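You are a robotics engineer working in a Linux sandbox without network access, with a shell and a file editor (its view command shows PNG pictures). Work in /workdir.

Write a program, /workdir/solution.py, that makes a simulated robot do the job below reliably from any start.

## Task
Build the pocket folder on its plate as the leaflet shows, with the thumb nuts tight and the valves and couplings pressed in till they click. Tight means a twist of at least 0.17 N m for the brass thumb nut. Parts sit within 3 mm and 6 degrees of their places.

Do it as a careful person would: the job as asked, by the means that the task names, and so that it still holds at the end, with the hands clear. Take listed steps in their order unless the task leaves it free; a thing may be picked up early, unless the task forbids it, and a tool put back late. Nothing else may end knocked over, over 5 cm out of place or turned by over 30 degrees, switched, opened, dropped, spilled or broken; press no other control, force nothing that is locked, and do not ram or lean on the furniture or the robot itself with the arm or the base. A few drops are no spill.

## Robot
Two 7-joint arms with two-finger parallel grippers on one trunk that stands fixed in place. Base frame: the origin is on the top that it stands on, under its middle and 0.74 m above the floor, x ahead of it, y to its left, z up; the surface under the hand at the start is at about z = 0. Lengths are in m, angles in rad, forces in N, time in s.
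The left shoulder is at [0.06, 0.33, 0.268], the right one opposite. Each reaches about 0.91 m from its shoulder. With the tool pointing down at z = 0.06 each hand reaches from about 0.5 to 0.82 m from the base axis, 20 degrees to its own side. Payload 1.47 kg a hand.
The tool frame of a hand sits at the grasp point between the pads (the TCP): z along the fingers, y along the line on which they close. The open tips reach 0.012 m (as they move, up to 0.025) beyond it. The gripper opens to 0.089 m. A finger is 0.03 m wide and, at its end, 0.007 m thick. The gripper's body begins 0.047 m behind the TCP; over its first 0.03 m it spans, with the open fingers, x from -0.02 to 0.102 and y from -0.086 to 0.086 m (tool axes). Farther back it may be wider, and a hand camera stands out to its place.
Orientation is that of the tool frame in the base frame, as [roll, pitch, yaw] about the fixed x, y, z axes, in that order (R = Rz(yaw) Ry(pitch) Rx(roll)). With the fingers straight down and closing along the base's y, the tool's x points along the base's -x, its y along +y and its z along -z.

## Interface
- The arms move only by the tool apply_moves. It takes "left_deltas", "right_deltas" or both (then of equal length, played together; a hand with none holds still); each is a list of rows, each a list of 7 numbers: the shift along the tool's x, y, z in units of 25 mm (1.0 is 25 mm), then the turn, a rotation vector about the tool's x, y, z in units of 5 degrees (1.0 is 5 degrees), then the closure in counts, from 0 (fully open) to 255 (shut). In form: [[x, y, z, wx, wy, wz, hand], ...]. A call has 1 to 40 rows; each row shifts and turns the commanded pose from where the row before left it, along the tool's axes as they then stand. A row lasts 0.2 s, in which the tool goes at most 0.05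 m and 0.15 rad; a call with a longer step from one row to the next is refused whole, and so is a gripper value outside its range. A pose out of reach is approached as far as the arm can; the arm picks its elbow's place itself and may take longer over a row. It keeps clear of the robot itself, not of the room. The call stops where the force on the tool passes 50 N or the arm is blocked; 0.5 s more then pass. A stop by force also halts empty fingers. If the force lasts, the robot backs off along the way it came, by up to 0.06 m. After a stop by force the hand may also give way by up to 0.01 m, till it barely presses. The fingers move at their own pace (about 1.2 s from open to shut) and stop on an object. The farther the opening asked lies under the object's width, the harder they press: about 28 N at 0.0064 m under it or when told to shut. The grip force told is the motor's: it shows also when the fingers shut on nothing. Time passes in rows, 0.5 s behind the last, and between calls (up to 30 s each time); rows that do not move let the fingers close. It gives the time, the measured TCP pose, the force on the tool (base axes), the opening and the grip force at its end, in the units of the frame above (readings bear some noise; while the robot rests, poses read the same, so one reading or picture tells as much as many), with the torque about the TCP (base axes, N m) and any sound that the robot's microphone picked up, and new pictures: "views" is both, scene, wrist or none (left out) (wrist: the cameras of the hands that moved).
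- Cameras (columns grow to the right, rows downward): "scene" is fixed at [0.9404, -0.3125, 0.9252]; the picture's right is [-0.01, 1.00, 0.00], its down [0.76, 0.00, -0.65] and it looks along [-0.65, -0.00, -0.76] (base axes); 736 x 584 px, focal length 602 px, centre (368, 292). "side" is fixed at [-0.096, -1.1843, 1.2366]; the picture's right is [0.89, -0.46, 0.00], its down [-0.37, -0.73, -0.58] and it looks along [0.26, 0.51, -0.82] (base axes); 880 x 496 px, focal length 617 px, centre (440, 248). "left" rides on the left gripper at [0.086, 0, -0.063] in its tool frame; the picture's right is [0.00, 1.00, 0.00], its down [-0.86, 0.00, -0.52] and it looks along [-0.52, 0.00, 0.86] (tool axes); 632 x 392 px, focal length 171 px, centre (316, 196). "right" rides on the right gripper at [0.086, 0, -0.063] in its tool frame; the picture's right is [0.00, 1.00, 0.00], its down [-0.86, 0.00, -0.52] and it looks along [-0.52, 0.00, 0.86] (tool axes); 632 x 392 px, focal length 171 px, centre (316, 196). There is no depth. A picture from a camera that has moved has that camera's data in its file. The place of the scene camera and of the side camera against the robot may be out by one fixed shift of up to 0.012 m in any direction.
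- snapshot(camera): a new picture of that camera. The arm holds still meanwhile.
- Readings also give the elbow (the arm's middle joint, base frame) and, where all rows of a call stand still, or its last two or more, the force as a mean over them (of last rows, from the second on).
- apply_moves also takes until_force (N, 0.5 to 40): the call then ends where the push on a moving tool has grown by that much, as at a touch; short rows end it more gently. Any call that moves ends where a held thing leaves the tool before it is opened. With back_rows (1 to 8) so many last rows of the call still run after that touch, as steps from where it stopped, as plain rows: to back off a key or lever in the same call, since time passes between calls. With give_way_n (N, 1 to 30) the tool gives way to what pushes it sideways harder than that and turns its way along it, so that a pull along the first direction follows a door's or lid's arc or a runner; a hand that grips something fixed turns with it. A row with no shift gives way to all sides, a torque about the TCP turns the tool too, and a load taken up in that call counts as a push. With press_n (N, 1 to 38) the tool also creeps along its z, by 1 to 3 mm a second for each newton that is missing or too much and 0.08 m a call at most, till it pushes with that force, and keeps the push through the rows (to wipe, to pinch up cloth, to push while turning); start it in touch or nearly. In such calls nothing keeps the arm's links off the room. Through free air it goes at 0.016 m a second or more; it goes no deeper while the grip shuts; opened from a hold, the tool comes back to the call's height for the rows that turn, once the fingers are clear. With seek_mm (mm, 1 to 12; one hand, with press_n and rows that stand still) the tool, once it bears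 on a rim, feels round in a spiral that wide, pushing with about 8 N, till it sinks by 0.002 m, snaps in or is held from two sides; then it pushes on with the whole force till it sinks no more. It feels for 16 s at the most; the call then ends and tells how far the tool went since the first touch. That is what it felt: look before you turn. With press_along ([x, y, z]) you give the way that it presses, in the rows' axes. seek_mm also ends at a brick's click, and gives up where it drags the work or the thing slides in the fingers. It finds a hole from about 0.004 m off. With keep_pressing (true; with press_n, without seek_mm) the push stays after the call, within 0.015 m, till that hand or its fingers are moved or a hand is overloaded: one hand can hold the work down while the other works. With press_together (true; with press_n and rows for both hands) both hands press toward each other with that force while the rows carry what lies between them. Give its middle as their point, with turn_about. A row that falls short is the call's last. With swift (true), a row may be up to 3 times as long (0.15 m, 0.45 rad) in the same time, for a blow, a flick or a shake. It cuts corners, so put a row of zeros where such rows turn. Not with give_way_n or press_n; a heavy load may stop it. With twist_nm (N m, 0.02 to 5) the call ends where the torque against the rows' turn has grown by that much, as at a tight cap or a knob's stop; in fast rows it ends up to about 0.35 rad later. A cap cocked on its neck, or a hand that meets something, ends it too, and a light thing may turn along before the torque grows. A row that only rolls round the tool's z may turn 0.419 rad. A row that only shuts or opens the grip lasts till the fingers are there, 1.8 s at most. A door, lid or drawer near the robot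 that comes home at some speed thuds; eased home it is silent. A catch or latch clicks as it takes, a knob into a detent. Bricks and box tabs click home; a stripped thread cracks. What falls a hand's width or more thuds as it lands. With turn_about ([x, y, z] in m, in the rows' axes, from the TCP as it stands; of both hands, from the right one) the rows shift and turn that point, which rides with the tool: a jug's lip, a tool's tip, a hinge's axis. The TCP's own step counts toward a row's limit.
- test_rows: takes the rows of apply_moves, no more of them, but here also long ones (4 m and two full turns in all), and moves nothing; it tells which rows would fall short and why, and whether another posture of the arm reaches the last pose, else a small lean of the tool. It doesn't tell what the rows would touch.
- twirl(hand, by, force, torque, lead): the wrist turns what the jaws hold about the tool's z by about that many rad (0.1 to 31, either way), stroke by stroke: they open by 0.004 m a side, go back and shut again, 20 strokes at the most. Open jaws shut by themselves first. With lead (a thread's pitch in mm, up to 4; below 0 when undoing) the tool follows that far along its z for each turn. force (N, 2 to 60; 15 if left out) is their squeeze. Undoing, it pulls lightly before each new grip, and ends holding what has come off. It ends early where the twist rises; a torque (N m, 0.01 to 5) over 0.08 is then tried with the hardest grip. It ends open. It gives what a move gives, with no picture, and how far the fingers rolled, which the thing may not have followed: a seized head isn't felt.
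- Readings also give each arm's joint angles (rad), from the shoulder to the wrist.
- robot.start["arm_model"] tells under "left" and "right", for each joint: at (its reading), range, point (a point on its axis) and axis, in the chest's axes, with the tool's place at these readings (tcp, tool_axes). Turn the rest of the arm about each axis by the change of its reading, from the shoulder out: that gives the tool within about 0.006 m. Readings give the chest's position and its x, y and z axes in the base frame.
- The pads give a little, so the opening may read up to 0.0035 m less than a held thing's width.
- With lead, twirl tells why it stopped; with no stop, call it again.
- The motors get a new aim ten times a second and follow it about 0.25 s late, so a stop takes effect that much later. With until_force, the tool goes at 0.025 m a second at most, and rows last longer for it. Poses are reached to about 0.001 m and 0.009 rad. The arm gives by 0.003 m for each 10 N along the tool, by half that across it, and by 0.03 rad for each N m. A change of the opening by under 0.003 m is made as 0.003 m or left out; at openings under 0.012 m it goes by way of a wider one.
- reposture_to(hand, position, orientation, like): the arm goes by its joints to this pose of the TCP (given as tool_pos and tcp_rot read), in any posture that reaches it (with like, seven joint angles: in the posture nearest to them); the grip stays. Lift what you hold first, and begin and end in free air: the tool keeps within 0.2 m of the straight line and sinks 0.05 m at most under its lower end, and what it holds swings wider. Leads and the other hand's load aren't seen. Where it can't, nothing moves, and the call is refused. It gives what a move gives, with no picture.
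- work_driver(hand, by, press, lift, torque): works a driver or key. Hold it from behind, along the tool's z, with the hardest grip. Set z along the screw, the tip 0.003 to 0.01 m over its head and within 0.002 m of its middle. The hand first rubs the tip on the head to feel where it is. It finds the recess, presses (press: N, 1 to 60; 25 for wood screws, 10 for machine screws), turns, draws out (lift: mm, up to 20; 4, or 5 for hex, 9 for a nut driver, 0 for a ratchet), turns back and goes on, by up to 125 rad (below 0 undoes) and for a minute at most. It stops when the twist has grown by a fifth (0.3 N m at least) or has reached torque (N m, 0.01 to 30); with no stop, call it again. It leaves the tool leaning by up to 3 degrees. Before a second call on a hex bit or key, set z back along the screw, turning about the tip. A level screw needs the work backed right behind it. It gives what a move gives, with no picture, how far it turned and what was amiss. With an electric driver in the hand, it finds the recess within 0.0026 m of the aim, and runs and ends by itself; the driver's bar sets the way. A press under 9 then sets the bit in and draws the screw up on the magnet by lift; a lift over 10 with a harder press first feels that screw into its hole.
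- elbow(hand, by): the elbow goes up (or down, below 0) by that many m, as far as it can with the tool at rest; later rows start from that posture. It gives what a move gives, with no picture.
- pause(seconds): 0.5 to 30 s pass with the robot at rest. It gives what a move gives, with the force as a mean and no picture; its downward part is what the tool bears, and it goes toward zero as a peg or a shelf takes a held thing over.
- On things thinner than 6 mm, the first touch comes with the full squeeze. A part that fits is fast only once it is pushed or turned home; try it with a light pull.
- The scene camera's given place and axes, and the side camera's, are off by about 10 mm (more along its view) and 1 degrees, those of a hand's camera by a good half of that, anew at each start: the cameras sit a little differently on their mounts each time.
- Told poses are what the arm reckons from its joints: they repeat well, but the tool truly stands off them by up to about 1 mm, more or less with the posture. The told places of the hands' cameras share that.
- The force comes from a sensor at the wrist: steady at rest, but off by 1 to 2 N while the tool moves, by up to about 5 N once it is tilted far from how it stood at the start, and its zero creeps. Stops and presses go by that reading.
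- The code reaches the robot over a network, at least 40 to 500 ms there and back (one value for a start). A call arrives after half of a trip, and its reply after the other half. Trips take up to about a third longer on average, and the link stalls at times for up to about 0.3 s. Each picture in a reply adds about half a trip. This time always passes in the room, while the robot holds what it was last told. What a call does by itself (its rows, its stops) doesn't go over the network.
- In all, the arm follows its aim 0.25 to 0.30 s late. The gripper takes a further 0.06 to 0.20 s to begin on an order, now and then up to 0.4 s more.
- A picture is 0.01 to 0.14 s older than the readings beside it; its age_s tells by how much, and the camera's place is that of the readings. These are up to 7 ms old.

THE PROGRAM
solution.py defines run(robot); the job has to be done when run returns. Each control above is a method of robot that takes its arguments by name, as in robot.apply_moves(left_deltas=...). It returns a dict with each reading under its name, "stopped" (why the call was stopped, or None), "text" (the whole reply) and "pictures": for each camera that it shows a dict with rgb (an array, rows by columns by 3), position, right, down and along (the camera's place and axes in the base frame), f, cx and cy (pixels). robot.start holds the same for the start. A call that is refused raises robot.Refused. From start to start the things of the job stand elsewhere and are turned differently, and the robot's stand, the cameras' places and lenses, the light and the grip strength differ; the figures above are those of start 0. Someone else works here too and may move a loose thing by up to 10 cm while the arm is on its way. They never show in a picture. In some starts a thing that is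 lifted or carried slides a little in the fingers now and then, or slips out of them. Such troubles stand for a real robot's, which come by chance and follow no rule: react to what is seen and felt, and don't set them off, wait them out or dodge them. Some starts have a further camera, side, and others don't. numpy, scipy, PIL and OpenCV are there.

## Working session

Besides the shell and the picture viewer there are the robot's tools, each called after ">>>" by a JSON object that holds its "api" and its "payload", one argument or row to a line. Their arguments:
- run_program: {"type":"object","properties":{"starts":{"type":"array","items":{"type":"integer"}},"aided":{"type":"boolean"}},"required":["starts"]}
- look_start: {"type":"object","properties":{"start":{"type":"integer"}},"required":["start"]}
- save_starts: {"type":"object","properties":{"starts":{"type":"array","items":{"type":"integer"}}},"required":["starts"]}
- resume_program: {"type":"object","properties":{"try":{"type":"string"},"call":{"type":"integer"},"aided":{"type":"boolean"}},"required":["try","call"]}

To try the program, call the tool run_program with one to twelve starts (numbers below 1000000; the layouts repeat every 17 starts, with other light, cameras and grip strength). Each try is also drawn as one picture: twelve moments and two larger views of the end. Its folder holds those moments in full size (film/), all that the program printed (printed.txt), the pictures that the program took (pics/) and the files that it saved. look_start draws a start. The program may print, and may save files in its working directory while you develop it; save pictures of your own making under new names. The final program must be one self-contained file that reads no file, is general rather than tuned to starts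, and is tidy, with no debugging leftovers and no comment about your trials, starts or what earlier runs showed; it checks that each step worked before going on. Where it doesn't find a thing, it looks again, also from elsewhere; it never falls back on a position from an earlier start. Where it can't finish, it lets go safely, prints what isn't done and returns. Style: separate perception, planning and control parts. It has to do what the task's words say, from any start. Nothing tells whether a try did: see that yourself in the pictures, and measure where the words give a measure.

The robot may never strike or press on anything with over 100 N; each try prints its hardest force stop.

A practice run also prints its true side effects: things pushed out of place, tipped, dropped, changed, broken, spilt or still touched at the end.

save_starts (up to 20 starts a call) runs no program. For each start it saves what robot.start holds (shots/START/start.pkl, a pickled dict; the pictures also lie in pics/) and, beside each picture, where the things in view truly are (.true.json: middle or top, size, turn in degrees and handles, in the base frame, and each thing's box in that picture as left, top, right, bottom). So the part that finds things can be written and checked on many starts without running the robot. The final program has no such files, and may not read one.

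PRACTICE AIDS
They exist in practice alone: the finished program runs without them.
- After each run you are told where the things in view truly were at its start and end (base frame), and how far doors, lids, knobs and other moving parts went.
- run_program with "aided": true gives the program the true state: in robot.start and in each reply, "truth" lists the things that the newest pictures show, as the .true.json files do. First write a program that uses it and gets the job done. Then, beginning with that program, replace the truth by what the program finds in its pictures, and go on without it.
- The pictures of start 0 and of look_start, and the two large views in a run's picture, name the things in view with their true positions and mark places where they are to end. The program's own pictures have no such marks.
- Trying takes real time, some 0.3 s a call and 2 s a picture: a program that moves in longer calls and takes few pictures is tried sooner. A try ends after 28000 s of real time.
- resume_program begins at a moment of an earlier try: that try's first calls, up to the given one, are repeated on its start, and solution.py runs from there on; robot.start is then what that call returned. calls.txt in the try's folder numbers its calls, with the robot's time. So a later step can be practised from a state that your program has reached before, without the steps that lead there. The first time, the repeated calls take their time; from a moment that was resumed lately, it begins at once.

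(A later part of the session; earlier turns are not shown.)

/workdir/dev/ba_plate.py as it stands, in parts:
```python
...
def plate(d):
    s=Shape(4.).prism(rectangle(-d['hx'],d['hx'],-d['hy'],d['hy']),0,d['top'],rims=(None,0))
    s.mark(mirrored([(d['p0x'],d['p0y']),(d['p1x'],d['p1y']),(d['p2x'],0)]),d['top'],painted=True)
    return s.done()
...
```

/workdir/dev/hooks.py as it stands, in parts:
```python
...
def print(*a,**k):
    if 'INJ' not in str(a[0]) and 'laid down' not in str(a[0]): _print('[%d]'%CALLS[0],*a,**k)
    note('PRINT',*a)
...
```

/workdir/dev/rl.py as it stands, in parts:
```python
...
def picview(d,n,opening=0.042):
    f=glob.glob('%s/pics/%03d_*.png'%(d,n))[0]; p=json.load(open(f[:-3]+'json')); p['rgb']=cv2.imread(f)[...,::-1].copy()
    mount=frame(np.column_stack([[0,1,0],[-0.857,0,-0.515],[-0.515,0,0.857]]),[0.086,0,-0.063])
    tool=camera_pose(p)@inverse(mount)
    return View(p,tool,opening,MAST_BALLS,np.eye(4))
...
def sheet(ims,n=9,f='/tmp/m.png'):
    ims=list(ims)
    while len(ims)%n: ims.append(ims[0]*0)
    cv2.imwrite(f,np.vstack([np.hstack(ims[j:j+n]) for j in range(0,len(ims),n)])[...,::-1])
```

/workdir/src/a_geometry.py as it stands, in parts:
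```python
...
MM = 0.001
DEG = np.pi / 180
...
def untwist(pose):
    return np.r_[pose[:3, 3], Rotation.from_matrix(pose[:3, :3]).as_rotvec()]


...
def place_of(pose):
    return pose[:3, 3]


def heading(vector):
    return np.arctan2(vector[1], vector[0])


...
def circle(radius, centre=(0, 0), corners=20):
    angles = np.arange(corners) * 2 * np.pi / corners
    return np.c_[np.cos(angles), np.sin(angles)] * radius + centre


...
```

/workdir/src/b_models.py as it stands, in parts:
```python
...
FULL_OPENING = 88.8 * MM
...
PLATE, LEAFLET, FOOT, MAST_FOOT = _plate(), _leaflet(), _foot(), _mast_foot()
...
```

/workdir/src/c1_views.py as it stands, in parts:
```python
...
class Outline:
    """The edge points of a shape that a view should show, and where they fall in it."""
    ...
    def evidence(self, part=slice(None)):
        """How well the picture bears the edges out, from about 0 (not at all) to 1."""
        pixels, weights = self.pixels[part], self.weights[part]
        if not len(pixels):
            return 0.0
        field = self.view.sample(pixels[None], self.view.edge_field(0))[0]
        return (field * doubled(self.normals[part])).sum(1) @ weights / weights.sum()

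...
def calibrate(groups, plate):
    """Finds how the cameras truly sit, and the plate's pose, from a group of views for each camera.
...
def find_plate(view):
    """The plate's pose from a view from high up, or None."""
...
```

>>> {"api": "run_program", "payload": {
  "starts": [192,193,194,195,196,197,198,199,200,201,202,203]
}}

```text
start 192: the program ran to its end; ended at 3068 s after 1528 calls; force stops 0; side effects: pf nut1 on the floor; picture: runs/050_start192/film.png
truly, at the start (base frame, m): pocket template middle [0.439, 0.036, 0.013], turned 27.0 degrees; long folding bar middle [0.091, -0.041, 0.014], turned 102.0 degrees; air cylinder middle [0.133, -0.67, 0.015], turned 22.0 degrees; short folding bar middle [0.264, 0.02, 0.014], turned 105.0 degrees; air cylinder middle [0.322, -0.57, 0.015], turned -120.0 degrees; short folding bar middle [0.102, 0.078, 0.014], turned -23.0 degrees; air cylinder middle [0.323, -0.716, 0.015], turned 162.0 degrees; long folding bar middle [0.267, 0.095, 0.014], turned 172.0 degrees; air cylinder middle [0.228, -0.85, 0.015], turned 92.0 degrees; air manifold middle [0.376, 0.204, 0.011], turned -178.0 degrees; brass thumb nut middle [0.086, -0.418, 0.007], turned -32.0 degrees; throttle valve middle [0.526, -0.586, 0.007], turned 172.0 degrees; brass thumb nut middle [0.119, -0.54, 0.007], turned -118.0 degrees; throttle valve middle [0.246, -0.781, 0.007], turned 165.0 degrees; brass thumb nut middle [0.15, -0.468, 0.007], turned -161.0 degrees; throttle valve middle [0.411, -0.505, 0.007], turned -117.0 degrees
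truly, at the end (base frame, m): pocket template middle [0.345, -0.301, 0.027], turned -90.0 degrees; long folding bar middle [0.358, -0.381, 0.028], turned 177.0 degrees; air cylinder middle [0.24, -0.355, 0.029], turned 117.0 degrees; short folding bar middle [0.274, -0.262, 0.028], turned 63.0 degrees; air cylinder middle [0.357, -0.419, 0.029], turned 177.0 degrees; short folding bar middle [0.274, -0.338, 0.028], turned 116.0 degrees; air cylinder middle [0.239, -0.244, 0.029], turned 63.0 degrees; long folding bar middle [0.358, -0.219, 0.028], turned 3.0 degrees; air cylinder middle [0.356, -0.181, 0.029], turned 3.0 degrees; air manifold middle [0.376, 0.204, 0.011], turned -178.0 degrees; brass thumb nut middle [0.212, -0.369, 0.051], turned -58.0 degrees; throttle valve middle [0.526, -0.586, 0.007], turned 172.0 degrees; brass thumb nut middle [-0.089, 0.212, -0.733], turned -72.0 degrees; throttle valve middle [0.246, -0.781, 0.007], turned 165.0 degrees; brass thumb nut middle [0.212, -0.231, 0.051], turned -10.0 degrees; throttle valve middle [0.411, -0.505, 0.007], turned -117.0 degrees
thumb nut: the right hand fell short of its goal
thumb nut: the thumb nut slipped out of the fingers
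no view: the right arm found no way
no view: the left arm found no way
Stopped: no thumb nut was found that can be taken.
Not done: thumb nut 4, valve 1, valve 2, valve 3, valve 4, the manifold, the red coupling, the green coupling.

start 193: the program ran to its end; ended at 59 s after 32 calls; force stops 0; side effects: none; picture: runs/050_start193/film.png
truly, at the start (base frame, m): pocket template middle [0.359, 0.603, 0.013], turned 155.0 degrees; long folding bar middle [0.096, 0.576, 0.014], turned -76.0 degrees; air cylinder middle [0.308, 0.025, 0.015], turned -128.0 degrees; short folding bar middle [0.206, 0.592, 0.014], turned 160.0 degrees; air cylinder middle [0.041, -0.157, 0.015], turned 66.0 degrees; short folding bar middle [0.124, 0.781, 0.014], turned 0.0 degrees; air cylinder middle [0.29, -0.204, 0.015], turned -69.0 degrees; long folding bar middle [0.18, 0.686, 0.014], turned 157.0 degrees; air cylinder middle [0.544, -0.181, 0.015], turned -122.0 degrees; air manifold middle [0.315, 0.819, 0.011], turned -147.0 degrees; brass thumb nut middle [0.24, -0.105, 0.007], turned 140.0 degrees; throttle valve middle [0.52, 0.274, 0.007], turned -171.0 degrees; brass thumb nut middle [0.124, 0.015, 0.007], turned -6.0 degrees; throttle valve middle [0.57, -0.017, 0.007], turned 153.0 degrees; brass thumb nut middle [0.346, -0.083, 0.007], turned -76.0 degrees; throttle valve middle [0.511, 0.035, 0.007], turned -27.0 degrees
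truly, at the end (base frame, m): pocket template middle [0.359, 0.603, 0.013], turned 155.0 degrees; long folding bar middle [0.096, 0.576, 0.014], turned -76.0 degrees; air cylinder middle [0.308, 0.025, 0.015], turned -128.0 degrees; short folding bar middle [0.206, 0.592, 0.014], turned 160.0 degrees; air cylinder middle [0.041, -0.157, 0.015], turned 66.0 degrees; short folding bar middle [0.124, 0.781, 0.014], turned 0.0 degrees; air cylinder middle [0.29, -0.204, 0.015], turned -69.0 degrees; long folding bar middle [0.18, 0.686, 0.014], turned 157.0 degrees; air cylinder middle [0.544, -0.181, 0.015], turned -122.0 degrees; air manifold middle [0.315, 0.819, 0.011], turned -147.0 degrees; brass thumb nut middle [0.24, -0.105, 0.007], turned 140.0 degrees; throttle valve middle [0.52, 0.274, 0.007], turned -171.0 degrees; brass thumb nut middle [0.124, 0.015, 0.007], turned -6.0 degrees; throttle valve middle [0.57, -0.017, 0.007], turned 153.0 degrees; brass thumb nut middle [0.346, -0.083, 0.007], turned -76.0 degrees; throttle valve middle [0.511, 0.035, 0.007], turned -27.0 degrees
Stopped: the left camera could not be calibrated on the plate.
Not done: the template, bar 1, bar 4, bar 2, bar 3, cylinder 1, cylinder 2, cylinder 3, cylinder 4, thumb nut 1, thumb nut 2, thumb nut 3, thumb nut 4, valve 1, valve 2, valve 3, valve 4, the manifold, the red coupling, the green coupling.

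start 194: the program ran to its end; ended at 2781 s after 1340 calls; force stops 1, the hardest at 50 N; side effects: none; picture: runs/050_start194/film.png
truly, at the start (base frame, m): pocket template middle [0.432, 0.645, 0.013], turned -171.0 degrees; long folding bar middle [0.19, 0.769, 0.014], turned 160.0 degrees; air cylinder middle [0.29, -0.037, 0.015], turned 106.0 degrees; short folding bar middle [0.34, 0.808, 0.014], turned -31.0 degrees; air cylinder middle [0.153, -0.207, 0.015], turned -100.0 degrees; short folding bar middle [0.292, 0.705, 0.014], turned 147.0 degrees; air cylinder middle [0.332, -0.106, 0.015], turned -102.0 degrees; long folding bar middle [0.103, 0.537, 0.014], turned -66.0 degrees; air cylinder middle [0.434, -0.142, 0.015], turned 172.0 degrees; air manifold middle [0.29, 0.589, 0.011], turned 93.0 degrees; brass thumb nut middle [0.136, 0.182, 0.007], turned -65.0 degrees; throttle valve middle [0.075, 0.072, 0.007], turned 96.0 degrees; brass thumb nut middle [0.207, -0.149, 0.007], turned 56.0 degrees; throttle valve middle [0.314, 0.051, 0.007], turned 142.0 degrees; brass thumb nut middle [0.145, -0.093, 0.007], turned 89.0 degrees; throttle valve middle [0.045, 0.2, 0.007], turned 176.0 degrees
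truly, at the end (base frame, m): pocket template middle [0.344, 0.3, 0.027], turned -90.0 degrees; long folding bar middle [0.357, 0.381, 0.028], turned 3.0 degrees; air cylinder middle [0.355, 0.42, 0.029], turned 3.0 degrees; short folding bar middle [0.273, 0.262, 0.028], turned 116.0 degrees; air cylinder middle [0.356, 0.18, 0.029], turned 177.0 degrees; short folding bar middle [0.274, 0.338, 0.028], turned 64.0 degrees; air cylinder middle [0.239, 0.245, 0.029], turned 116.0 degrees; long folding bar middle [0.358, 0.219, 0.028], turned 177.0 degrees; air cylinder middle [0.24, 0.356, 0.029], turned 64.0 degrees; air manifold middle [0.449, 0.3, 0.025], turned -90.0 degrees; brass thumb nut middle [0.354, 0.45, 0.051], turned -136.0 degrees; throttle valve middle [0.241, 0.246, 0.051], turned -28.0 degrees; brass thumb nut middle [0.212, 0.231, 0.051], turned -89.0 degrees; throttle valve middle [0.355, 0.417, 0.052], turned -36.0 degrees; brass thumb nut middle [0.212, 0.369, 0.051], turned -10.0 degrees; throttle valve middle [0.242, 0.354, 0.051], turned -36.0 degrees
short bar: the short bar slipped out of the fingers
short bar: the left hand met something on its way
short bar: the left hand met something on its way
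short bar: the short bar slipped out of the fingers
cylinder: the cylinder slipped out of the fingers
thumb nut: the thumb nut slipped out of the fingers
thumb nut: it has been laid down and must be looked at anew
valve: it is held the wrong way round
green coupling: it has been laid down and must be looked at anew
The folder is built.

start 195: the program ran to its end; ended at 2285 s after 1161 calls; force stops 0; side effects: none; picture: runs/050_start195/film.png
truly, at the start (base frame, m): pocket template middle [0.471, 0.521, 0.013], turned -178.0 degrees; long folding bar middle [0.267, 0.514, 0.014], turned 0.0 degrees; air cylinder middle [0.074, 0.118, 0.015], turned 114.0 degrees; short folding bar middle [0.068, 0.46, 0.014], turned -89.0 degrees; air cylinder middle [0.257, -0.164, 0.015], turned -139.0 degrees; short folding bar middle [0.068, 0.538, 0.014], turned -70.0 degrees; air cylinder middle [0.308, -0.063, 0.015], turned -179.0 degrees; long folding bar middle [0.223, 0.599, 0.014], turned 137.0 degrees; air cylinder middle [0.512, -0.281, 0.015], turned 98.0 degrees; air manifold middle [0.423, 0.66, 0.011], turned -38.0 degrees; brass thumb nut middle [0.155, 0.292, 0.007], turned -157.0 degrees; throttle valve middle [0.374, -0.209, 0.007], turned 131.0 degrees; brass thumb nut middle [0.61, -0.128, 0.007], turned -31.0 degrees; throttle valve middle [0.099, -0.153, 0.007], turned 82.0 degrees; brass thumb nut middle [0.303, -0.252, 0.007], turned 173.0 degrees; throttle valve middle [0.504, 0.12, 0.007], turned -79.0 degrees
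truly, at the end (base frame, m): pocket template middle [0.344, 0.2, 0.027], turned -90.0 degrees; long folding bar middle [0.358, 0.119, 0.028], turned 177.0 degrees; air cylinder middle [0.24, 0.145, 0.029], turned 117.0 degrees; short folding bar middle [0.274, 0.162, 0.028], turned 116.0 degrees; air cylinder middle [0.355, 0.32, 0.029], turned 3.0 degrees; short folding bar middle [0.274, 0.238, 0.028], turned 64.0 degrees; air cylinder middle [0.239, 0.255, 0.029], turned 64.0 degrees; long folding bar middle [0.358, 0.281, 0.028], turned 3.0 degrees; air cylinder middle [0.356, 0.08, 0.029], turned 177.0 degrees; air manifold middle [0.449, 0.201, 0.025], turned -90.0 degrees; brass thumb nut middle [0.354, 0.05, 0.051], turned -76.0 degrees; throttle valve middle [0.355, 0.317, 0.051], turned -88.0 degrees; brass thumb nut middle [0.212, 0.269, 0.051], turned -10.0 degrees; throttle valve middle [0.241, 0.253, 0.051], turned -21.0 degrees; brass thumb nut middle [0.354, 0.35, 0.051], turned -131.0 degrees; throttle valve middle [0.356, 0.083, 0.051], turned 36.0 degrees
thumb nut: the right hand fell short of its goal
thumb nut: the right hand fell short of its goal
thumb nut: the left hand fell short of its goal
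thumb nut: the left hand fell short of its goal
The folder is built.

start 196: the program ran to its end; ended at 2123 s after 1156 calls; force stops 0; side effects: none; picture: runs/050_start196/film.png
truly, at the start (base frame, m): pocket template middle [0.386, 0.406, 0.013], turned -171.0 degrees; long folding bar middle [0.232, 0.389, 0.014], turned 68.0 degrees; air cylinder middle [0.118, 0.035, 0.015], turned 32.0 degrees; short folding bar middle [0.527, 0.566, 0.014], turned -76.0 degrees; air cylinder middle [0.32, -0.202, 0.015], turned -174.0 degrees; short folding bar middle [0.13, 0.231, 0.014], turned 124.0 degrees; air cylinder middle [0.095, -0.133, 0.015], turned 20.0 degrees; long folding bar middle [0.047, 0.515, 0.014], turned -24.0 degrees; air cylinder middle [0.346, -0.293, 0.015], turned 110.0 degrees; air manifold middle [0.333, 0.581, 0.011], turned -11.0 degrees; brass thumb nut middle [0.545, -0.087, 0.007], turned -18.0 degrees; throttle valve middle [0.26, -0.228, 0.007], turned 69.0 degrees; brass thumb nut middle [0.29, -0.391, 0.007], turned -87.0 degrees; throttle valve middle [0.365, -0.476, 0.007], turned -76.0 degrees; brass thumb nut middle [0.177, -0.126, 0.007], turned 94.0 degrees; throttle valve middle [0.512, -0.335, 0.007], turned -33.0 degrees
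truly, at the end (base frame, m): pocket template middle [0.345, 0.101, 0.027], turned -90.0 degrees; long folding bar middle [0.358, 0.019, 0.028], turned 177.0 degrees; air cylinder middle [0.356, -0.019, 0.029], turned 177.0 degrees; short folding bar middle [0.274, 0.138, 0.028], turned 63.0 degrees; air cylinder middle [0.24, 0.156, 0.029], turned 64.0 degrees; short folding bar middle [0.274, 0.062, 0.028], turned 116.0 degrees; air cylinder middle [0.357, 0.219, 0.029], turned 3.0 degrees; long folding bar middle [0.359, 0.181, 0.028], turned 3.0 degrees; air cylinder middle [0.24, 0.045, 0.029], turned 117.0 degrees; air manifold middle [0.448, 0.1, 0.025], turned -90.0 degrees; brass thumb nut middle [0.212, 0.169, 0.051], turned 95.0 degrees; throttle valve middle [0.357, 0.217, 0.051], turned -59.0 degrees; brass thumb nut middle [0.212, 0.031, 0.051], turned -156.0 degrees; throttle valve middle [0.242, 0.155, 0.051], turned -39.0 degrees; brass thumb nut middle [0.354, 0.25, 0.051], turned 91.0 degrees; throttle valve middle [0.242, 0.046, 0.051], turned 19.0 degrees
template: it doesn't lie where it was seen
valve: it doesn't lie where it was seen
The folder is built.

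start 197: the program ran to its end; ended at 2459 s after 1221 calls; force stops 1, the hardest at 66 N; side effects: none; picture: runs/050_start197/film.png
truly, at the start (base frame, m): pocket template middle [0.466, 0.436, 0.013], turned 157.0 degrees; long folding bar middle [0.263, 0.385, 0.014], turned -53.0 degrees; air cylinder middle [0.354, -0.361, 0.015], turned -177.0 degrees; short folding bar middle [0.339, 0.599, 0.014], turned 114.0 degrees; air cylinder middle [0.054, -0.12, 0.015], turned -132.0 degrees; short folding bar middle [0.027, 0.142, 0.014], turned -23.0 degrees; air cylinder middle [0.105, -0.202, 0.015], turned 76.0 degrees; long folding bar middle [0.125, 0.462, 0.014], turned -143.0 degrees; air cylinder middle [0.228, -0.264, 0.015], turned -153.0 degrees; air manifold middle [0.24, 0.573, 0.011], turned 121.0 degrees; brass thumb nut middle [0.47, -0.036, 0.007], turned -164.0 degrees; throttle valve middle [0.474, -0.16, 0.007], turned 40.0 degrees; brass thumb nut middle [0.238, -0.129, 0.007], turned 3.0 degrees; throttle valve middle [0.375, -0.096, 0.007], turned -178.0 degrees; brass thumb nut middle [0.471, -0.091, 0.007], turned 174.0 degrees; throttle valve middle [0.175, -0.41, 0.007], turned -66.0 degrees
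truly, at the end (base frame, m): pocket template middle [0.294, 0.1, 0.027], turned -90.0 degrees; long folding bar middle [0.309, 0.181, 0.028], turned 3.0 degrees; air cylinder middle [0.306, 0.22, 0.029], turned 3.0 degrees; short folding bar middle [0.224, 0.061, 0.028], turned 117.0 degrees; air cylinder middle [0.189, 0.156, 0.029], turned 63.0 degrees; short folding bar middle [0.224, 0.138, 0.028], turned 63.0 degrees; air cylinder middle [0.307, -0.02, 0.029], turned 177.0 degrees; long folding bar middle [0.308, 0.019, 0.028], turned 177.0 degrees; air cylinder middle [0.189, 0.044, 0.029], turned 116.0 degrees; air manifold middle [0.399, 0.1, 0.025], turned -90.0 degrees; brass thumb nut middle [0.304, -0.05, 0.051], turned -161.0 degrees; throttle valve middle [0.191, 0.045, 0.052], turned 6.0 degrees; brass thumb nut middle [0.162, 0.169, 0.051], turned -49.0 degrees; throttle valve middle [0.306, -0.018, 0.051], turned 17.0 degrees; brass thumb nut middle [0.162, 0.031, 0.051], turned -165.0 degrees; throttle valve middle [0.192, 0.155, 0.051], turned -36.0 degrees
template: the template slipped out of the fingers
template: the template slipped out of the fingers
long bar: it doesn't lie where it was seen
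valve: the valve slipped out of the fingers
valve: it lies otherwise than it seemed
green coupling: it has been laid down and must be looked at anew
The folder is built.
In doubt: a green coupling is fully in, but no click was heard.

start 198: the program ran to its end; ended at 2161 s after 1029 calls; force stops 0; side effects: none; picture: runs/050_start198/film.png
truly, at the start (base frame, m): pocket template middle [0.463, 0.461, 0.013], turned 3.0 degrees; long folding bar middle [0.18, 0.505, 0.014], turned 96.0 degrees; air cylinder middle [0.118, 0.217, 0.015], turned 87.0 degrees; short folding bar middle [0.267, 0.563, 0.014], turned 134.0 degrees; air cylinder middle [0.097, -0.158, 0.015], turned 72.0 degrees; short folding bar middle [0.148, 0.384, 0.014], turned -67.0 degrees; air cylinder middle [0.489, -0.221, 0.015], turned 77.0 degrees; long folding bar middle [0.356, 0.471, 0.014], turned 83.0 degrees; air cylinder middle [0.076, 0.085, 0.015], turned -175.0 degrees; air manifold middle [0.18, 0.7, 0.011], turned -36.0 degrees; brass thumb nut middle [0.362, 0.001, 0.007], turned -14.0 degrees; throttle valve middle [0.136, -0.068, 0.007], turned -150.0 degrees; brass thumb nut middle [0.28, -0.035, 0.007], turned -170.0 degrees; throttle valve middle [0.191, -0.189, 0.007], turned 71.0 degrees; brass thumb nut middle [0.366, -0.143, 0.007], turned -86.0 degrees; throttle valve middle [0.517, 0.163, 0.007], turned -16.0 degrees
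truly, at the end (base frame, m): pocket template middle [0.344, 0.199, 0.027], turned -90.0 degrees; long folding bar middle [0.358, 0.119, 0.028], turned 177.0 degrees; air cylinder middle [0.356, 0.081, 0.029], turned 177.0 degrees; short folding bar middle [0.274, 0.238, 0.028], turned 63.0 degrees; air cylinder middle [0.24, 0.144, 0.029], turned 116.0 degrees; short folding bar middle [0.274, 0.161, 0.028], turned 117.0 degrees; air cylinder middle [0.355, 0.32, 0.029], turned 2.0 degrees; long folding bar middle [0.357, 0.281, 0.028], turned 4.0 degrees; air cylinder middle [0.24, 0.255, 0.029], turned 64.0 degrees; air manifold middle [0.45, 0.199, 0.025], turned -90.0 degrees; brass thumb nut middle [0.354, 0.05, 0.051], turned 36.0 degrees; throttle valve middle [0.242, 0.255, 0.051], turned -25.0 degrees; brass thumb nut middle [0.354, 0.35, 0.051], turned -112.0 degrees; throttle valve middle [0.355, 0.317, 0.051], turned -88.0 degrees; brass thumb nut middle [0.212, 0.269, 0.051], turned 73.0 degrees; throttle valve middle [0.242, 0.145, 0.051], turned -10.0 degrees
short bar: the short bar slipped out of the fingers
The folder is built.

start 199: the program ran to its end; ended at 2914 s after 1582 calls; force stops 0; side effects: none; picture: runs/050_start199/film.png
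truly, at the start (base frame, m): pocket template middle [0.435, 0.56, 0.013], turned -38.0 degrees; long folding bar middle [0.018, 0.512, 0.014], turned -80.0 degrees; air cylinder middle [0.327, -0.171, 0.015], turned -8.0 degrees; short folding bar middle [0.246, 0.696, 0.014], turned 145.0 degrees; air cylinder middle [0.096, 0.0, 0.015], turned 9.0 degrees; short folding bar middle [0.119, 0.491, 0.014], turned 173.0 degrees; air cylinder middle [0.285, -0.065, 0.015], turned 86.0 degrees; long folding bar middle [0.529, 0.782, 0.014], turned 144.0 degrees; air cylinder middle [0.246, -0.181, 0.015], turned 40.0 degrees; air manifold middle [0.311, 0.815, 0.011], turned 65.0 degrees; brass thumb nut middle [0.397, -0.114, 0.007], turned 96.0 degrees; throttle valve middle [0.517, 0.058, 0.007], turned 57.0 degrees; brass thumb nut middle [0.106, 0.24, 0.007], turned 129.0 degrees; throttle valve middle [0.467, -0.125, 0.007], turned -38.0 degrees; brass thumb nut middle [0.176, -0.012, 0.007], turned -116.0 degrees; throttle valve middle [0.208, 0.03, 0.007], turned -143.0 degrees
truly, at the end (base frame, m): pocket template middle [0.345, 0.3, 0.027], turned -90.0 degrees; long folding bar middle [0.358, 0.219, 0.028], turned 177.0 degrees; air cylinder middle [0.24, 0.246, 0.029], turned 116.0 degrees; short folding bar middle [0.273, 0.338, 0.028], turned 63.0 degrees; air cylinder middle [0.356, 0.181, 0.029], turned 177.0 degrees; short folding bar middle [0.274, 0.262, 0.028], turned 116.0 degrees; air cylinder middle [0.356, 0.42, 0.029], turned 3.0 degrees; long folding bar middle [0.358, 0.381, 0.028], turned 3.0 degrees; air cylinder middle [0.239, 0.355, 0.029], turned 63.0 degrees; air manifold middle [0.45, 0.3, 0.025], turned -90.0 degrees; brass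 thumb nut middle [0.212, 0.231, 0.051], turned -127.0 degrees; throttle valve middle [0.356, 0.183, 0.051], turned 68.0 degrees; brass thumb nut middle [0.354, 0.15, 0.051], turned 148.0 degrees; throttle valve middle [0.356, 0.418, 0.051], turned -78.0 degrees; brass thumb nut middle [0.354, 0.45, 0.051], turned -92.0 degrees; throttle valve middle [0.241, 0.354, 0.051], turned -18.0 degrees
cylinder: it has been laid down and must be looked at anew
cylinder: the cylinder slipped out of the fingers
valve: the valve slipped out of the fingers
manifold: the manifold slipped out of the fingers
manifold: it has been laid down and must be looked at anew
manifold: the manifold slipped out of the fingers
manifold: the manifold slipped out of the fingers
manifold: the manifold slipped out of the fingers
The folder is built.

start 200: the program ran to its end; ended at 2251 s after 1068 calls; force stops 0; side effects: none; picture: runs/050_start200/film.png
truly, at the start (base frame, m): pocket template middle [0.444, 0.46, 0.013], turned -86.0 degrees; long folding bar middle [0.031, 0.156, 0.014], turned 75.0 degrees; air cylinder middle [0.284, -0.212, 0.015], turned -16.0 degrees; short folding bar middle [0.283, 0.392, 0.014], turned 54.0 degrees; air cylinder middle [0.504, -0.413, 0.015], turned 111.0 degrees; short folding bar middle [0.266, 0.494, 0.014], turned -119.0 degrees; air cylinder middle [0.575, -0.248, 0.015], turned -114.0 degrees; long folding bar middle [0.464, 0.342, 0.014], turned -162.0 degrees; air cylinder middle [0.334, -0.321, 0.015], turned -87.0 degrees; air manifold middle [0.298, 0.628, 0.011], turned 170.0 degrees; brass thumb nut middle [0.125, 0.213, 0.007], turned -132.0 degrees; throttle valve middle [0.116, -0.22, 0.007],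 turned -119.0 degrees; brass thumb nut middle [0.301, -0.473, 0.007], turned -10.0 degrees; throttle valve middle [0.107, -0.084, 0.007], turned 8.0 degrees; brass thumb nut middle [0.221, -0.275, 0.007], turned -75.0 degrees; throttle valve middle [0.185, -0.426, 0.007], turned -102.0 degrees
truly, at the end (base frame, m): pocket template middle [0.344, 0.1, 0.027], turned -90.0 degrees; long folding bar middle [0.358, 0.018, 0.028], turned 177.0 degrees; air cylinder middle [0.24, 0.044, 0.029], turned 116.0 degrees; short folding bar middle [0.274, 0.061, 0.028], turned 116.0 degrees; air cylinder middle [0.24, 0.156, 0.029], turned 63.0 degrees; short folding bar middle [0.274, 0.138, 0.028], turned 63.0 degrees; air cylinder middle [0.356, 0.22, 0.029], turned 3.0 degrees; long folding bar middle [0.358, 0.181, 0.028], turned 3.0 degrees; air cylinder middle [0.356, -0.02, 0.029], turned 177.0 degrees; air manifold middle [0.449, 0.1, 0.025], turned -90.0 degrees; brass thumb nut middle [0.354, -0.05, 0.051], turned -141.0 degrees; throttle valve middle [0.356, -0.018, 0.051], turned 15.0 degrees; brass thumb nut middle [0.212, 0.169, 0.051], turned -16.0 degrees; throttle valve middle [0.243, 0.046, 0.051], turned 53.0 degrees; brass thumb nut middle [0.354, 0.25, 0.051], turned 8.0 degrees; throttle valve middle [0.242, 0.154, 0.051], turned -19.0 degrees
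The folder is built.

start 201: the program ran to its end; ended at 2045 s after 1115 calls; force stops 0; side effects: none; picture: runs/050_start201/film.png
truly, at the start (base frame, m): pocket template middle [0.369, 0.479, 0.013], turned -4.0 degrees; long folding bar middle [0.261, 0.725, 0.014], turned -14.0 degrees; air cylinder middle [0.035, -0.142, 0.015], turned -31.0 degrees; short folding bar middle [0.377, 0.622, 0.014], turned -177.0 degrees; air cylinder middle [0.321, -0.119, 0.015], turned -170.0 degrees; short folding bar middle [0.231, 0.575, 0.014], turned -32.0 degrees; air cylinder middle [0.229, -0.117, 0.015], turned -140.0 degrees; long folding bar middle [0.089, 0.53, 0.014], turned -157.0 degrees; air cylinder middle [0.609, -0.071, 0.015], turned -159.0 degrees; air manifold middle [0.489, 0.608, 0.011], turned 8.0 degrees; brass thumb nut middle [0.133, 0.251, 0.007], turned -101.0 degrees; throttle valve middle [0.137, -0.082, 0.007], turned 127.0 degrees; brass thumb nut middle [0.124, -0.229, 0.007], turned 9.0 degrees; throttle valve middle [0.349, -0.23, 0.007], turned -141.0 degrees; brass thumb nut middle [0.295, -0.293, 0.007], turned 143.0 degrees; throttle valve middle [0.28, -0.044, 0.007], turned -68.0 degrees
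truly, at the end (base frame, m): pocket template middle [0.344, 0.199, 0.027], turned -90.0 degrees; long folding bar middle [0.358, 0.281, 0.028], turned 3.0 degrees; air cylinder middle [0.356, 0.08, 0.029], turned 177.0 degrees; short folding bar middle [0.274, 0.238, 0.028], turned 63.0 degrees; air cylinder middle [0.24, 0.255, 0.029], turned 63.0 degrees; short folding bar middle [0.274, 0.162, 0.028], turned 117.0 degrees; air cylinder middle [0.356, 0.319, 0.029], turned 3.0 degrees; long folding bar middle [0.358, 0.119, 0.028], turned 177.0 degrees; air cylinder middle [0.239, 0.145, 0.029], turned 117.0 degrees; air manifold middle [0.45, 0.2, 0.025], turned -90.0 degrees; brass thumb nut middle [0.354, 0.05, 0.051], turned -62.0 degrees; throttle valve middle [0.242, 0.254, 0.051], turned -18.0 degrees; brass thumb nut middle [0.212, 0.131, 0.051], turned -92.0 degrees; throttle valve middle [0.356, 0.083, 0.052], turned 28.0 degrees; brass thumb nut middle [0.354, 0.35, 0.051], turned -162.0 degrees; throttle valve middle [0.356, 0.317, 0.051], turned -34.0 degrees
valve: it lies otherwise than it seemed
valve: it has been laid down and must be looked at anew
The folder is built.

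start 202: the program ran to its end; ended at 1900 s after 1068 calls; force stops 0; side effects: none; picture: runs/050_start202/film.png
truly, at the start (base frame, m): pocket template middle [0.411, 0.444, 0.013], turned 31.0 degrees; long folding bar middle [0.238, 0.421, 0.014], turned -168.0 degrees; air cylinder middle [0.08, 0.089, 0.015], turned 140.0 degrees; short folding bar middle [0.151, 0.529, 0.014], turned 82.0 degrees; air cylinder middle [0.104, -0.057, 0.015], turned -82.0 degrees; short folding bar middle [0.419, 0.624, 0.014], turned 180.0 degrees; air cylinder middle [0.289, -0.209, 0.015], turned -9.0 degrees; long folding bar middle [0.237, 0.654, 0.014], turned -110.0 degrees; air cylinder middle [0.46, -0.295, 0.015], turned 42.0 degrees; air manifold middle [0.422, 0.571, 0.011], turned 3.0 degrees; brass thumb nut middle [0.207, -0.068, 0.007], turned -136.0 degrees; throttle valve middle [0.326, -0.094, 0.007], turned 113.0 degrees; brass thumb nut middle [0.376, -0.094, 0.007], turned -22.0 degrees; throttle valve middle [0.531, -0.157, 0.007], turned -54.0 degrees; brass thumb nut middle [0.257, -0.295, 0.007], turned 98.0 degrees; throttle valve middle [0.352, -0.159, 0.007], turned 88.0 degrees
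truly, at the end (base frame, m): pocket template middle [0.344, 0.149, 0.027], turned -90.0 degrees; long folding bar middle [0.358, 0.069, 0.028], turned 177.0 degrees; air cylinder middle [0.355, 0.031, 0.029], turned 177.0 degrees; short folding bar middle [0.274, 0.112, 0.028], turned 116.0 degrees; air cylinder middle [0.239, 0.094, 0.029], turned 117.0 degrees; short folding bar middle [0.274, 0.187, 0.028], turned 63.0 degrees; air cylinder middle [0.24, 0.205, 0.029], turned 63.0 degrees; long folding bar middle [0.358, 0.231, 0.028], turned 3.0 degrees; air cylinder middle [0.356, 0.27, 0.029], turned 3.0 degrees; air manifold middle [0.448, 0.149, 0.025], turned -90.0 degrees; brass thumb nut middle [0.354, 0.3, 0.051], turned -107.0 degrees; throttle valve middle [0.356, 0.268, 0.051], turned -77.0 degrees; brass thumb nut middle [0.212, 0.219, 0.051], turned -145.0 degrees; throttle valve middle [0.241, 0.095, 0.051], turned 37.0 degrees; brass thumb nut middle [0.354, 0.0, 0.051], turned 94.0 degrees; throttle valve middle [0.242, 0.203, 0.051], turned 0.0 degrees
long bar: it doesn't lie where it was seen
valve: it has been laid down and must be looked at anew
The folder is built.

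start 203: the program ran to its end; ended at 1945 s after 1017 calls; force stops 0; side effects: none; picture: runs/050_start203/film.png
truly, at the start (base frame, m): pocket template middle [0.445, 0.446, 0.013], turned 93.0 degrees; long folding bar middle [0.173, 0.436, 0.014], turned 17.0 degrees; air cylinder middle [0.02, -0.115, 0.015], turned -90.0 degrees; short folding bar middle [0.262, 0.664, 0.014], turned -18.0 degrees; air cylinder middle [0.245, -0.156, 0.015], turned 94.0 degrees; short folding bar middle [0.091, 0.153, 0.014], turned 162.0 degrees; air cylinder middle [0.097, 0.054, 0.015], turned -147.0 degrees; long folding bar middle [0.293, 0.439, 0.014], turned -18.0 degrees; air cylinder middle [0.255, -0.335, 0.015], turned -51.0 degrees; air manifold middle [0.419, 0.624, 0.011], turned -59.0 degrees; brass thumb nut middle [0.152, -0.127, 0.007], turned 22.0 degrees; throttle valve middle [0.401, -0.302, 0.007], turned 162.0 degrees; brass thumb nut middle [0.375, -0.155, 0.007], turned 7.0 degrees; throttle valve middle [0.363, -0.235, 0.007], turned 154.0 degrees; brass thumb nut middle [0.29, -0.098, 0.007], turned -38.0 degrees; throttle valve middle [0.22, -0.244, 0.007], turned -166.0 degrees
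truly, at the end (base frame, m): pocket template middle [0.344, 0.149, 0.027], turned -90.0 degrees; long folding bar middle [0.358, 0.068, 0.028], turned 177.0 degrees; air cylinder middle [0.239, 0.094, 0.029], turned 116.0 degrees; short folding bar middle [0.274, 0.112, 0.028], turned 117.0 degrees; air cylinder middle [0.357, 0.269, 0.029], turned 3.0 degrees; short folding bar middle [0.274, 0.188, 0.028], turned 64.0 degrees; air cylinder middle [0.356, 0.03, 0.029], turned 177.0 degrees; long folding bar middle [0.358, 0.231, 0.028], turned 3.0 degrees; air cylinder middle [0.239, 0.206, 0.029], turned 63.0 degrees; air manifold middle [0.449, 0.15, 0.025], turned -90.0 degrees; brass thumb nut middle [0.212, 0.081, 0.051], turned 37.0 degrees; throttle valve middle [0.242, 0.095, 0.051], turned 29.0 degrees; brass thumb nut middle [0.212, 0.219, 0.051], turned 98.0 degrees; throttle valve middle [0.241, 0.205, 0.051], turned -65.0 degrees; brass thumb nut middle [0.354, 0.3, 0.051], turned -9.0 degrees; throttle valve middle [0.357, 0.266, 0.052], turned -96.0 degrees
green coupling: it lies otherwise than it seemed
The folder is built.
```

```bash
cd /workdir; ls runs/050_start193/pics | head -40; cut -c1-150 runs/050_start193/calls.txt | head -12; sed -n '/^def find_plate/,$p' src/c1_views.py; grep -n "def find_plate\|def calibrate\|def find_leaflet" src/*.py
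```

```text
000_left.json
000_left.png
000_right.json
000_right.png
000_scene.json
000_scene.png
000_side.json
000_side.png
006_left.json
006_left.png
013_left.json
013_left.png
017_left.json
017_left.png
020_left.json
020_left.png
024_left.json
024_left.png
028_left.json
028_left.png
032_left.json
032_left.png
036_left.json
036_left.png
039_left.json
039_left.png
1 1.3 s apply_moves
2 3.5 s apply_moves
3 6.5 s reposture_to
4 8.0 s apply_moves
5 8.2 s snapshot
6 12.1 s reposture_to
7 14.5 s reposture_to
8 16.5 s reposture_to
9 17.9 s apply_moves
10 18.2 s snapshot
11 22.3 s reposture_to
12 23.7 s apply_moves
def find_plate(view):
    """The plate's pose from a view from high up, or None."""
    grid = TableGrid(6 * MM, PLATE_TOP * MM)
    colours, known = view.from_above(grid)
    shade = cv2.GaussianBlur(np.log(colours.mean(2) + 0.05), None, 1.2)
    known = cv2.erode(known.astype(np.uint8), np.ones((5, 5)))
    slopes = np.dstack(np.gradient(shade)) * known[..., None]
    slopes /= length(slopes)[..., None] + 0.03
    half = PLATE.boxes.halves[0, :2] / grid.cell
    offsets = np.dstack(np.mgrid[-42:43, -42:43])
    guesses = []
    for yaw in np.arange(0, np.pi, 4 * DEG):
        axes = turn(Z, yaw)[:2, :2]
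        local = offsets @ axes
        beyond = np.abs(local) - half
        rim = np.exp(-beyond ** 2) * (beyond[..., ::-1] < 0) * np.sign(local) @ axes.T
        score = sum(cv2.filter2D(slopes[..., k], -1, rim[..., k], borderType=cv2.BORDER_CONSTANT)
                    for k in (0, 1))
        guesses.append((score.max(), *grid.points.reshape(-1, 3)[score.argmax(), :2], yaw))
    _, x, y, yaw = max(guesses)
    loose = np.array([0.05, 0.05, 0.01, 1 * DEG, 1 * DEG, 0.3])
    evidence, pose = best_fit(view, PLATE, [planar(x, y, yaw), planar(x, y, yaw + np.pi)],
                              freedom=loose, reaches=(6, 4, 2))
    return evidence, planar(*place_of(pose)[:2], heading(pose[:3, 0]))


def search(view, shape, poses, shifts, level):
    """A rough evidence for each of the poses (rows) with each of the shifts (columns)."""
    some = slice(None, None, len(shape.points) // 260 + 1)
    back = inverse(view.pose)
    shifts = (shifts @ back[:3, :3].T).astype(np.float32)
    eyes = [carry(inverse(pose), view.eye) for pose in poses]
    scores = []
    for pose, weights in zip(poses, shape.facing(eyes)[:, some]):
        seen = weights > 0
        points = carry(back @ pose, shape.points[some][seen])
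        tangents = shape.tangents[some][seen] @ (back @ pose)[:3, :3].T
        runs = tangents[:, :2] - points[:, :2] * tangents[:, 2:] / points[:, 2:]
        weights = weights[seen] * length(runs)
        moved = points.astype(np.float32) + shifts[:, None]
        pixels = view.centre + view.focal * moved[..., :2] / np.maximum(moved[..., 2:], 0.01)
        field = view.sample(pixels * 0.5 ** level, view.edge_field(level))
        scores.append(field.reshape(len(shifts), -1)
                      @ (-doubled(unit(runs)) * weights[:, None]).ravel() / weights.sum())
    return np.array(scores)


def lattice(xs, ys):
    return np.array([(x, y, 0) for x in xs for y in ys])


def refine_leaflet(views, pose):
    freedom = np.array([0.02, 0.02, 0.002, 0.2 * DEG, 1 * DEG, 0.2])
    return fit(views, LEAFLET, pose, freedom, pose, reaches=(8, 5, 3, 2))


def find_leaflet(views, plate):
    """The leaflet's pose behind the plate, with the evidence for it."""
    poses = [plate @ planar(0.24, 0, yaw) for yaw in np.arange(-20, 21, 2.5) * DEG]
    shifts = lattice(np.arange(-84, 110, 7), np.arange(-200, 201, 7)) * MM @ plate[:3, :3].T
    scores = sum(search(view, LEAFLET, poses, shifts, 2) for view in views)
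    row, column = np.unravel_index(scores.argmax(), scores.shape)
    pose = refine_leaflet(views, shift(shifts[column]) @ poses[row])
    outlines = [Outline(view, LEAFLET, pose) for view in views]
    return np.average([outline.evidence() for outline in outlines],
                      weights=[outline.share + 1e-6 for outline in outlines]), pose
src/c1_views.py:232:def calibrate(groups, plate):
src/c1_views.py:267:def find_plate(view):
src/c1_views.py:323:def find_leaflet(views, plate):
```

```bash
cd /workdir; python - <<'E'
import cv2,glob,numpy as np
fs=sorted(glob.glob('runs/050_start193/pics/*left.png'))
ims=[cv2.resize(cv2.imread(f),None,fx=.6,fy=.6,interpolation=cv2.INTER_AREA) for f in fs][-9:]
while len(ims)%3: ims.append(ims[0]*0)
cv2.imwrite('/tmp/m.png',np.vstack([np.hstack(ims[i:i+3]) for i in range(0,len(ims),3)]))
E
```

```text
(no output)
```

View /tmp/m.png

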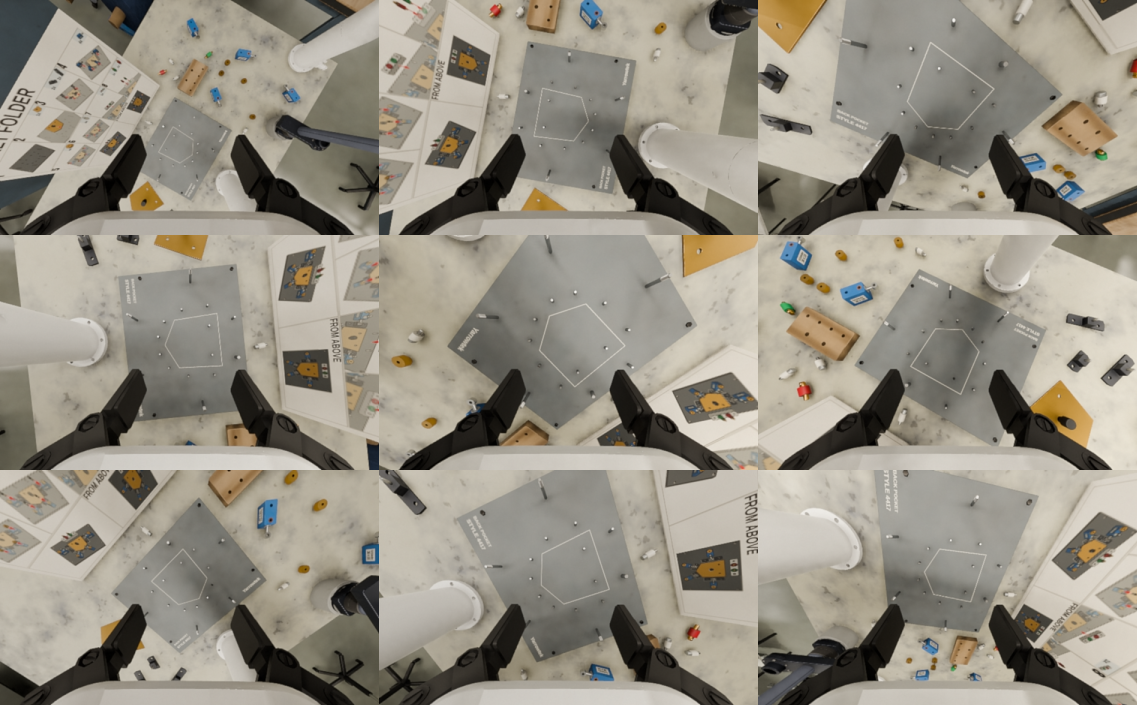

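```bash
cd /workdir; sed -n '/^class Outline/,/^def find_plate/p' src/c1_views.py; cat > /tmp/a.py <<'E'
exec(open('/workdir/dev/rl.py').read())
d='/workdir/runs/050_start193'
v0=picview(d,6,FULL_OPENING); e,plate=find_plate(v0); print(e,place_of(plate),np.degrees(heading(plate[:3,0])))
ns=(13,17,20,24,28,32,36,39)
for k in (5,8):
    V=[picview(d,n,FULL_OPENING) for n in ns[:k]]
    c,p=calibrate([V],plate)
    print(k,np.round(untwist(c[0])/[MM,MM,MM,DEG,DEG,DEG],2),place_of(p),np.degrees(heading(p[:3,0])),[round(Outline(v,PLATE,p).evidence(),2) for v in V])
ims=[]
for v in V[:4]:
    im=v.colours.clip(0,255).astype(np.uint8).copy()
    for q in Outline(v,PLATE,p).pixels: cv2.circle(im,tuple(map(int,q)),0,(255,0,0),-1)
    ims.append(im)
sheet(ims,2)
E
OMP_NUM_THREADS=1 python /tmp/a.py
```

```text
class Outline:
    """The edge points of a shape that a view should show, and where they fall in it."""

    def __init__(self, view, shape, pose, others=()):
        self.view = view
        eye = carry(inverse(pose), view.eye)
        weights = shape.facing(eye)[0]
        index = np.flatnonzero(weights)
        index = index[~shape.hides(eye, shape.points[index])]
        whole = weights[index].sum()
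        index = index[view.shows(carry(pose, shape.points[index]))]
        for other in others:
            index = index[~other.hides(view.eye, carry(pose, shape.points[index]))]
        self.share = weights[index].sum() / whole
        self.local, self.painted = shape.points[index], shape.painted[index]
        points = carry(pose, self.local)
        self.pixels = view.project(points)[0]
        runs = view.project(points + 0.1 * MM * shape.tangents[index] @ pose[:3, :3].T)[0] \
            - self.pixels
        self.normals = unit(runs)[:, ::-1] * (1, -1)
        self.weights = weights[index] * np.minimum(length(runs) * 10 * shape.spacing, 3)
        self.contrasts = np.zeros(len(points))

    def evidence(self, part=slice(None)):
        """How well the picture bears the edges out, from about 0 (not at all) to 1."""
        pixels, weights = self.pixels[part], self.weights[part]
        if not len(pixels):
            return 0.0
        field = self.view.sample(pixels[None], self.view.edge_field(0))[0]
        return (field * doubled(self.normals[part])).sum(1) @ weights / weights.sum()

    def weakest_half(self):
        """The evidence for the half of the edges that is borne out least."""
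        if len(self.pixels) < 8:
            return 0.0
        across = ((self.pixels - self.pixels.mean(0)) * self.normals).sum(1, keepdims=True) * self.normals
        return min(self.evidence(across @ way > 0) for way in circle(1, corners=8))

    def snap(self, reach):
        """Moves each point to the edge that the picture has within reach, and weighs it anew."""
        if not len(self.pixels):
            return self
        fine = max(1, round(reach / 5))
        steps = np.arange(-reach - 2 * fine, reach + 2.01 * fine, 0.25 * fine)
        across = self.pixels[:, None] + steps[:, None] * self.normals[:, None]
        along = self.normals[:, None, ::-1] * (0.7, -0.7) * fine
        profiles = sum(self.view.sample(across + k * along, method=cv2.INTER_CUBIC)
                       for k in (-1, 0, 1)) / (3 * self.view.white)
        profiles = ndimage.gaussian_filter1d(profiles, 1.5, axis=1)
        grey = profiles.mean(2)
        strength = np.where(self.painted[:, None],
                            grey[:, 8:-8] - (grey[:, :-16] + grey[:, 16:]) / 2,
                            length(profiles[:, 10:-6] - profiles[:, 6:-10]) / np.sqrt(3))
        before, here, after, steps = strength[:, :-2], strength[:, 1:-1], strength[:, 2:], steps[9:-9]
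        peaks = np.where((here >= before) & (here > after), here, 0)
        best = np.arange(len(peaks)), (peaks * np.exp(-1.4 * (steps / reach) ** 2)).argmax(1)
        bend = np.minimum(before[best] - 2 * here[best] + after[best], -1e-6)
        offsets = steps[best[1]] + fine * np.clip((before[best] - after[best]) / bend, -1, 1) / 8
        self.pixels = self.pixels + offsets[:, None] * self.normals
        self.weights = self.weights * np.clip((peaks[best] - 0.015) / 0.08, 0, 1)
        self.contrasts = strength.max(1).clip(0)
        return self

    def equations(self, pose, about, spread):
        """The misfits in pixels, their weights, and their slopes for twists in the given frames."""
        points = carry(pose, self.local)
        pixels, depths = self.view.project(points)
        misfits = ((pixels - self.pixels) * self.normals).sum(1)
        outward = ((pixels - self.view.centre) * self.normals).sum(1)
        pulls = np.c_[self.view.focal * self.normals, -outward] / depths[:, None] \
            @ self.view.pose[:3, :3].T
        slopes = [np.c_[pulls @ axes[:3, :3], np.cross(points - place_of(axes), pulls) @ axes[:3, :3]]
                  for axes in about]
        return misfits, self.weights / (1 + (misfits / spread) ** 2) / EDGE_NOISE ** 2, np.hstack(slopes)


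EDGE_NOISE = 0.9
ON_TABLE = np.array([20 * MM, 20 * MM, 0.2 * MM, 0.3 * DEG, 0.3 * DEG, 20 * DEG])
PLATE_PLAY = np.array([50 * MM, 50 * MM, 0.01 * MM, 0.01 * DEG, 0.01 * DEG, 9 * DEG])
MOUNT_PLAY = np.array([4 * MM, 4 * MM, 7 * MM, 0.4 * DEG, 0.4 * DEG, 0.4 * DEG])
ARM_PLAY = np.array([0.4 * MM, 0.4 * MM, 0.4 * MM, 0.13 * DEG, 0.13 * DEG, 0.13 * DEG])


def doubled(normals):
    x, y = normals[..., 0], normals[..., 1]
    return np.stack([x * x - y * y, 2 * x * y], -1)


def fit(views, shape, pose, freedom=ON_TABLE, axes=None, reaches=(4, 2.5, 1.5), others=()):
    """Refines a pose on the pictures' edges.

    The freedom tells how far it may well shift along and turn about the axes.
    """
    axes = shift(carry(pose, shape.middle)) if axes is None else axes
    local, six = inverse(axes) @ pose, np.zeros(6)
    for reach in reaches:
        outlines = [Outline(view, shape, pose, others).snap(reach) for view in views]
        for _ in range(3):
            moved = axes @ shift(six[:3])
            misfits, weights, slopes = (np.concatenate(part) for part in zip(
                *(outline.equations(pose, [moved], 0.35 * reach) for outline in outlines)))
            six -= np.linalg.solve(slopes.T * weights @ slopes + np.diag(freedom ** -2.0),
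                                   slopes.T @ (weights * misfits) + six / freedom ** 2)
            pose = axes @ twist(six) @ local
    return pose


def calibrate(groups, plate):
    """Finds how the cameras truly sit, and the plate's pose, from a group of views for each camera.

    In each view the arm may also stand a little off its told pose.
    """
    views = [(camera, view) for camera, group in enumerate(groups, 1) for view in group]
    freedom = np.ravel([PLATE_PLAY] + [MOUNT_PLAY] * len(groups) + [ARM_PLAY] * len(views))
    twists, start = np.zeros((len(freedom) // 6, 6)), plate
    for reach in (12, 8, 5, 3, 2, 1.5):
        outlines = [Outline(view, PLATE, plate).snap(reach) for _, view in views]
        for _ in range(3):
            matrix, pull = np.diag(freedom ** -2.0), twists.ravel() / freedom ** 2
            for own, ((camera, view), outline) in enumerate(zip(views, outlines), 1 + len(groups)):
                misfits, weights, slopes = outline.equations(plate, [plate, view.pose, view.tool],
                                                             0.3 * reach)
                slopes[:, 6:] *= -1
                index = np.ravel([6 * k + np.arange(6) for k in (0, camera, own)])
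                matrix[np.ix_(index, index)] += slopes.T * weights @ slopes
                pull[index] += slopes.T @ (weights * misfits)
            twists -= np.linalg.solve(matrix, pull).reshape(-1, 6)
            plate = start @ twist(twists[0])
            for (camera, view), own in zip(views, twists[1 + len(groups):]):
                view.pose = view.tool @ twist(own) @ inverse(view.tool) @ view.told @ twist(twists[camera])
    for camera, view in views:
        view.correct(twist(twists[camera]))
    return [twist(six) for six in twists[1:1 + len(groups)]], plate


def best_fit(view, shape, poses, **options):
    """Fits each of the poses; gives the best as (evidence, pose)."""
    fitted = [fit([view], shape, pose, **options) for pose in poses]
    return max(((Outline(view, shape, pose, options.get("others", ())).evidence(), pose)
                for pose in fitted), key=lambda pair: pair[0])


def find_plate(view):
0.82981912645801 [0.3342 0.2875 0.    ] -0.08333698189951574
5 [ 0.04  0.21  5.27 -0.15  0.09 -0.61] [ 0.3297  0.2898 -0.    ] 0.3922719056215011 [np.float64(0.84), np.float64(0.15), np.float64(0.14), np.float64(0.03), np.float64(0.3)]
8 [ 2.01  0.21  4.08 -0.25  0.16 -1.01] [ 0.3295  0.2895 -0.    ] 0.8579211844589555 [np.float64(0.78), np.float64(0.04), np.float64(0.27), np.float64(0.04), np.float64(0.13), np.float64(0.74), np.float64(0.32), np.float64(0.13)]
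```

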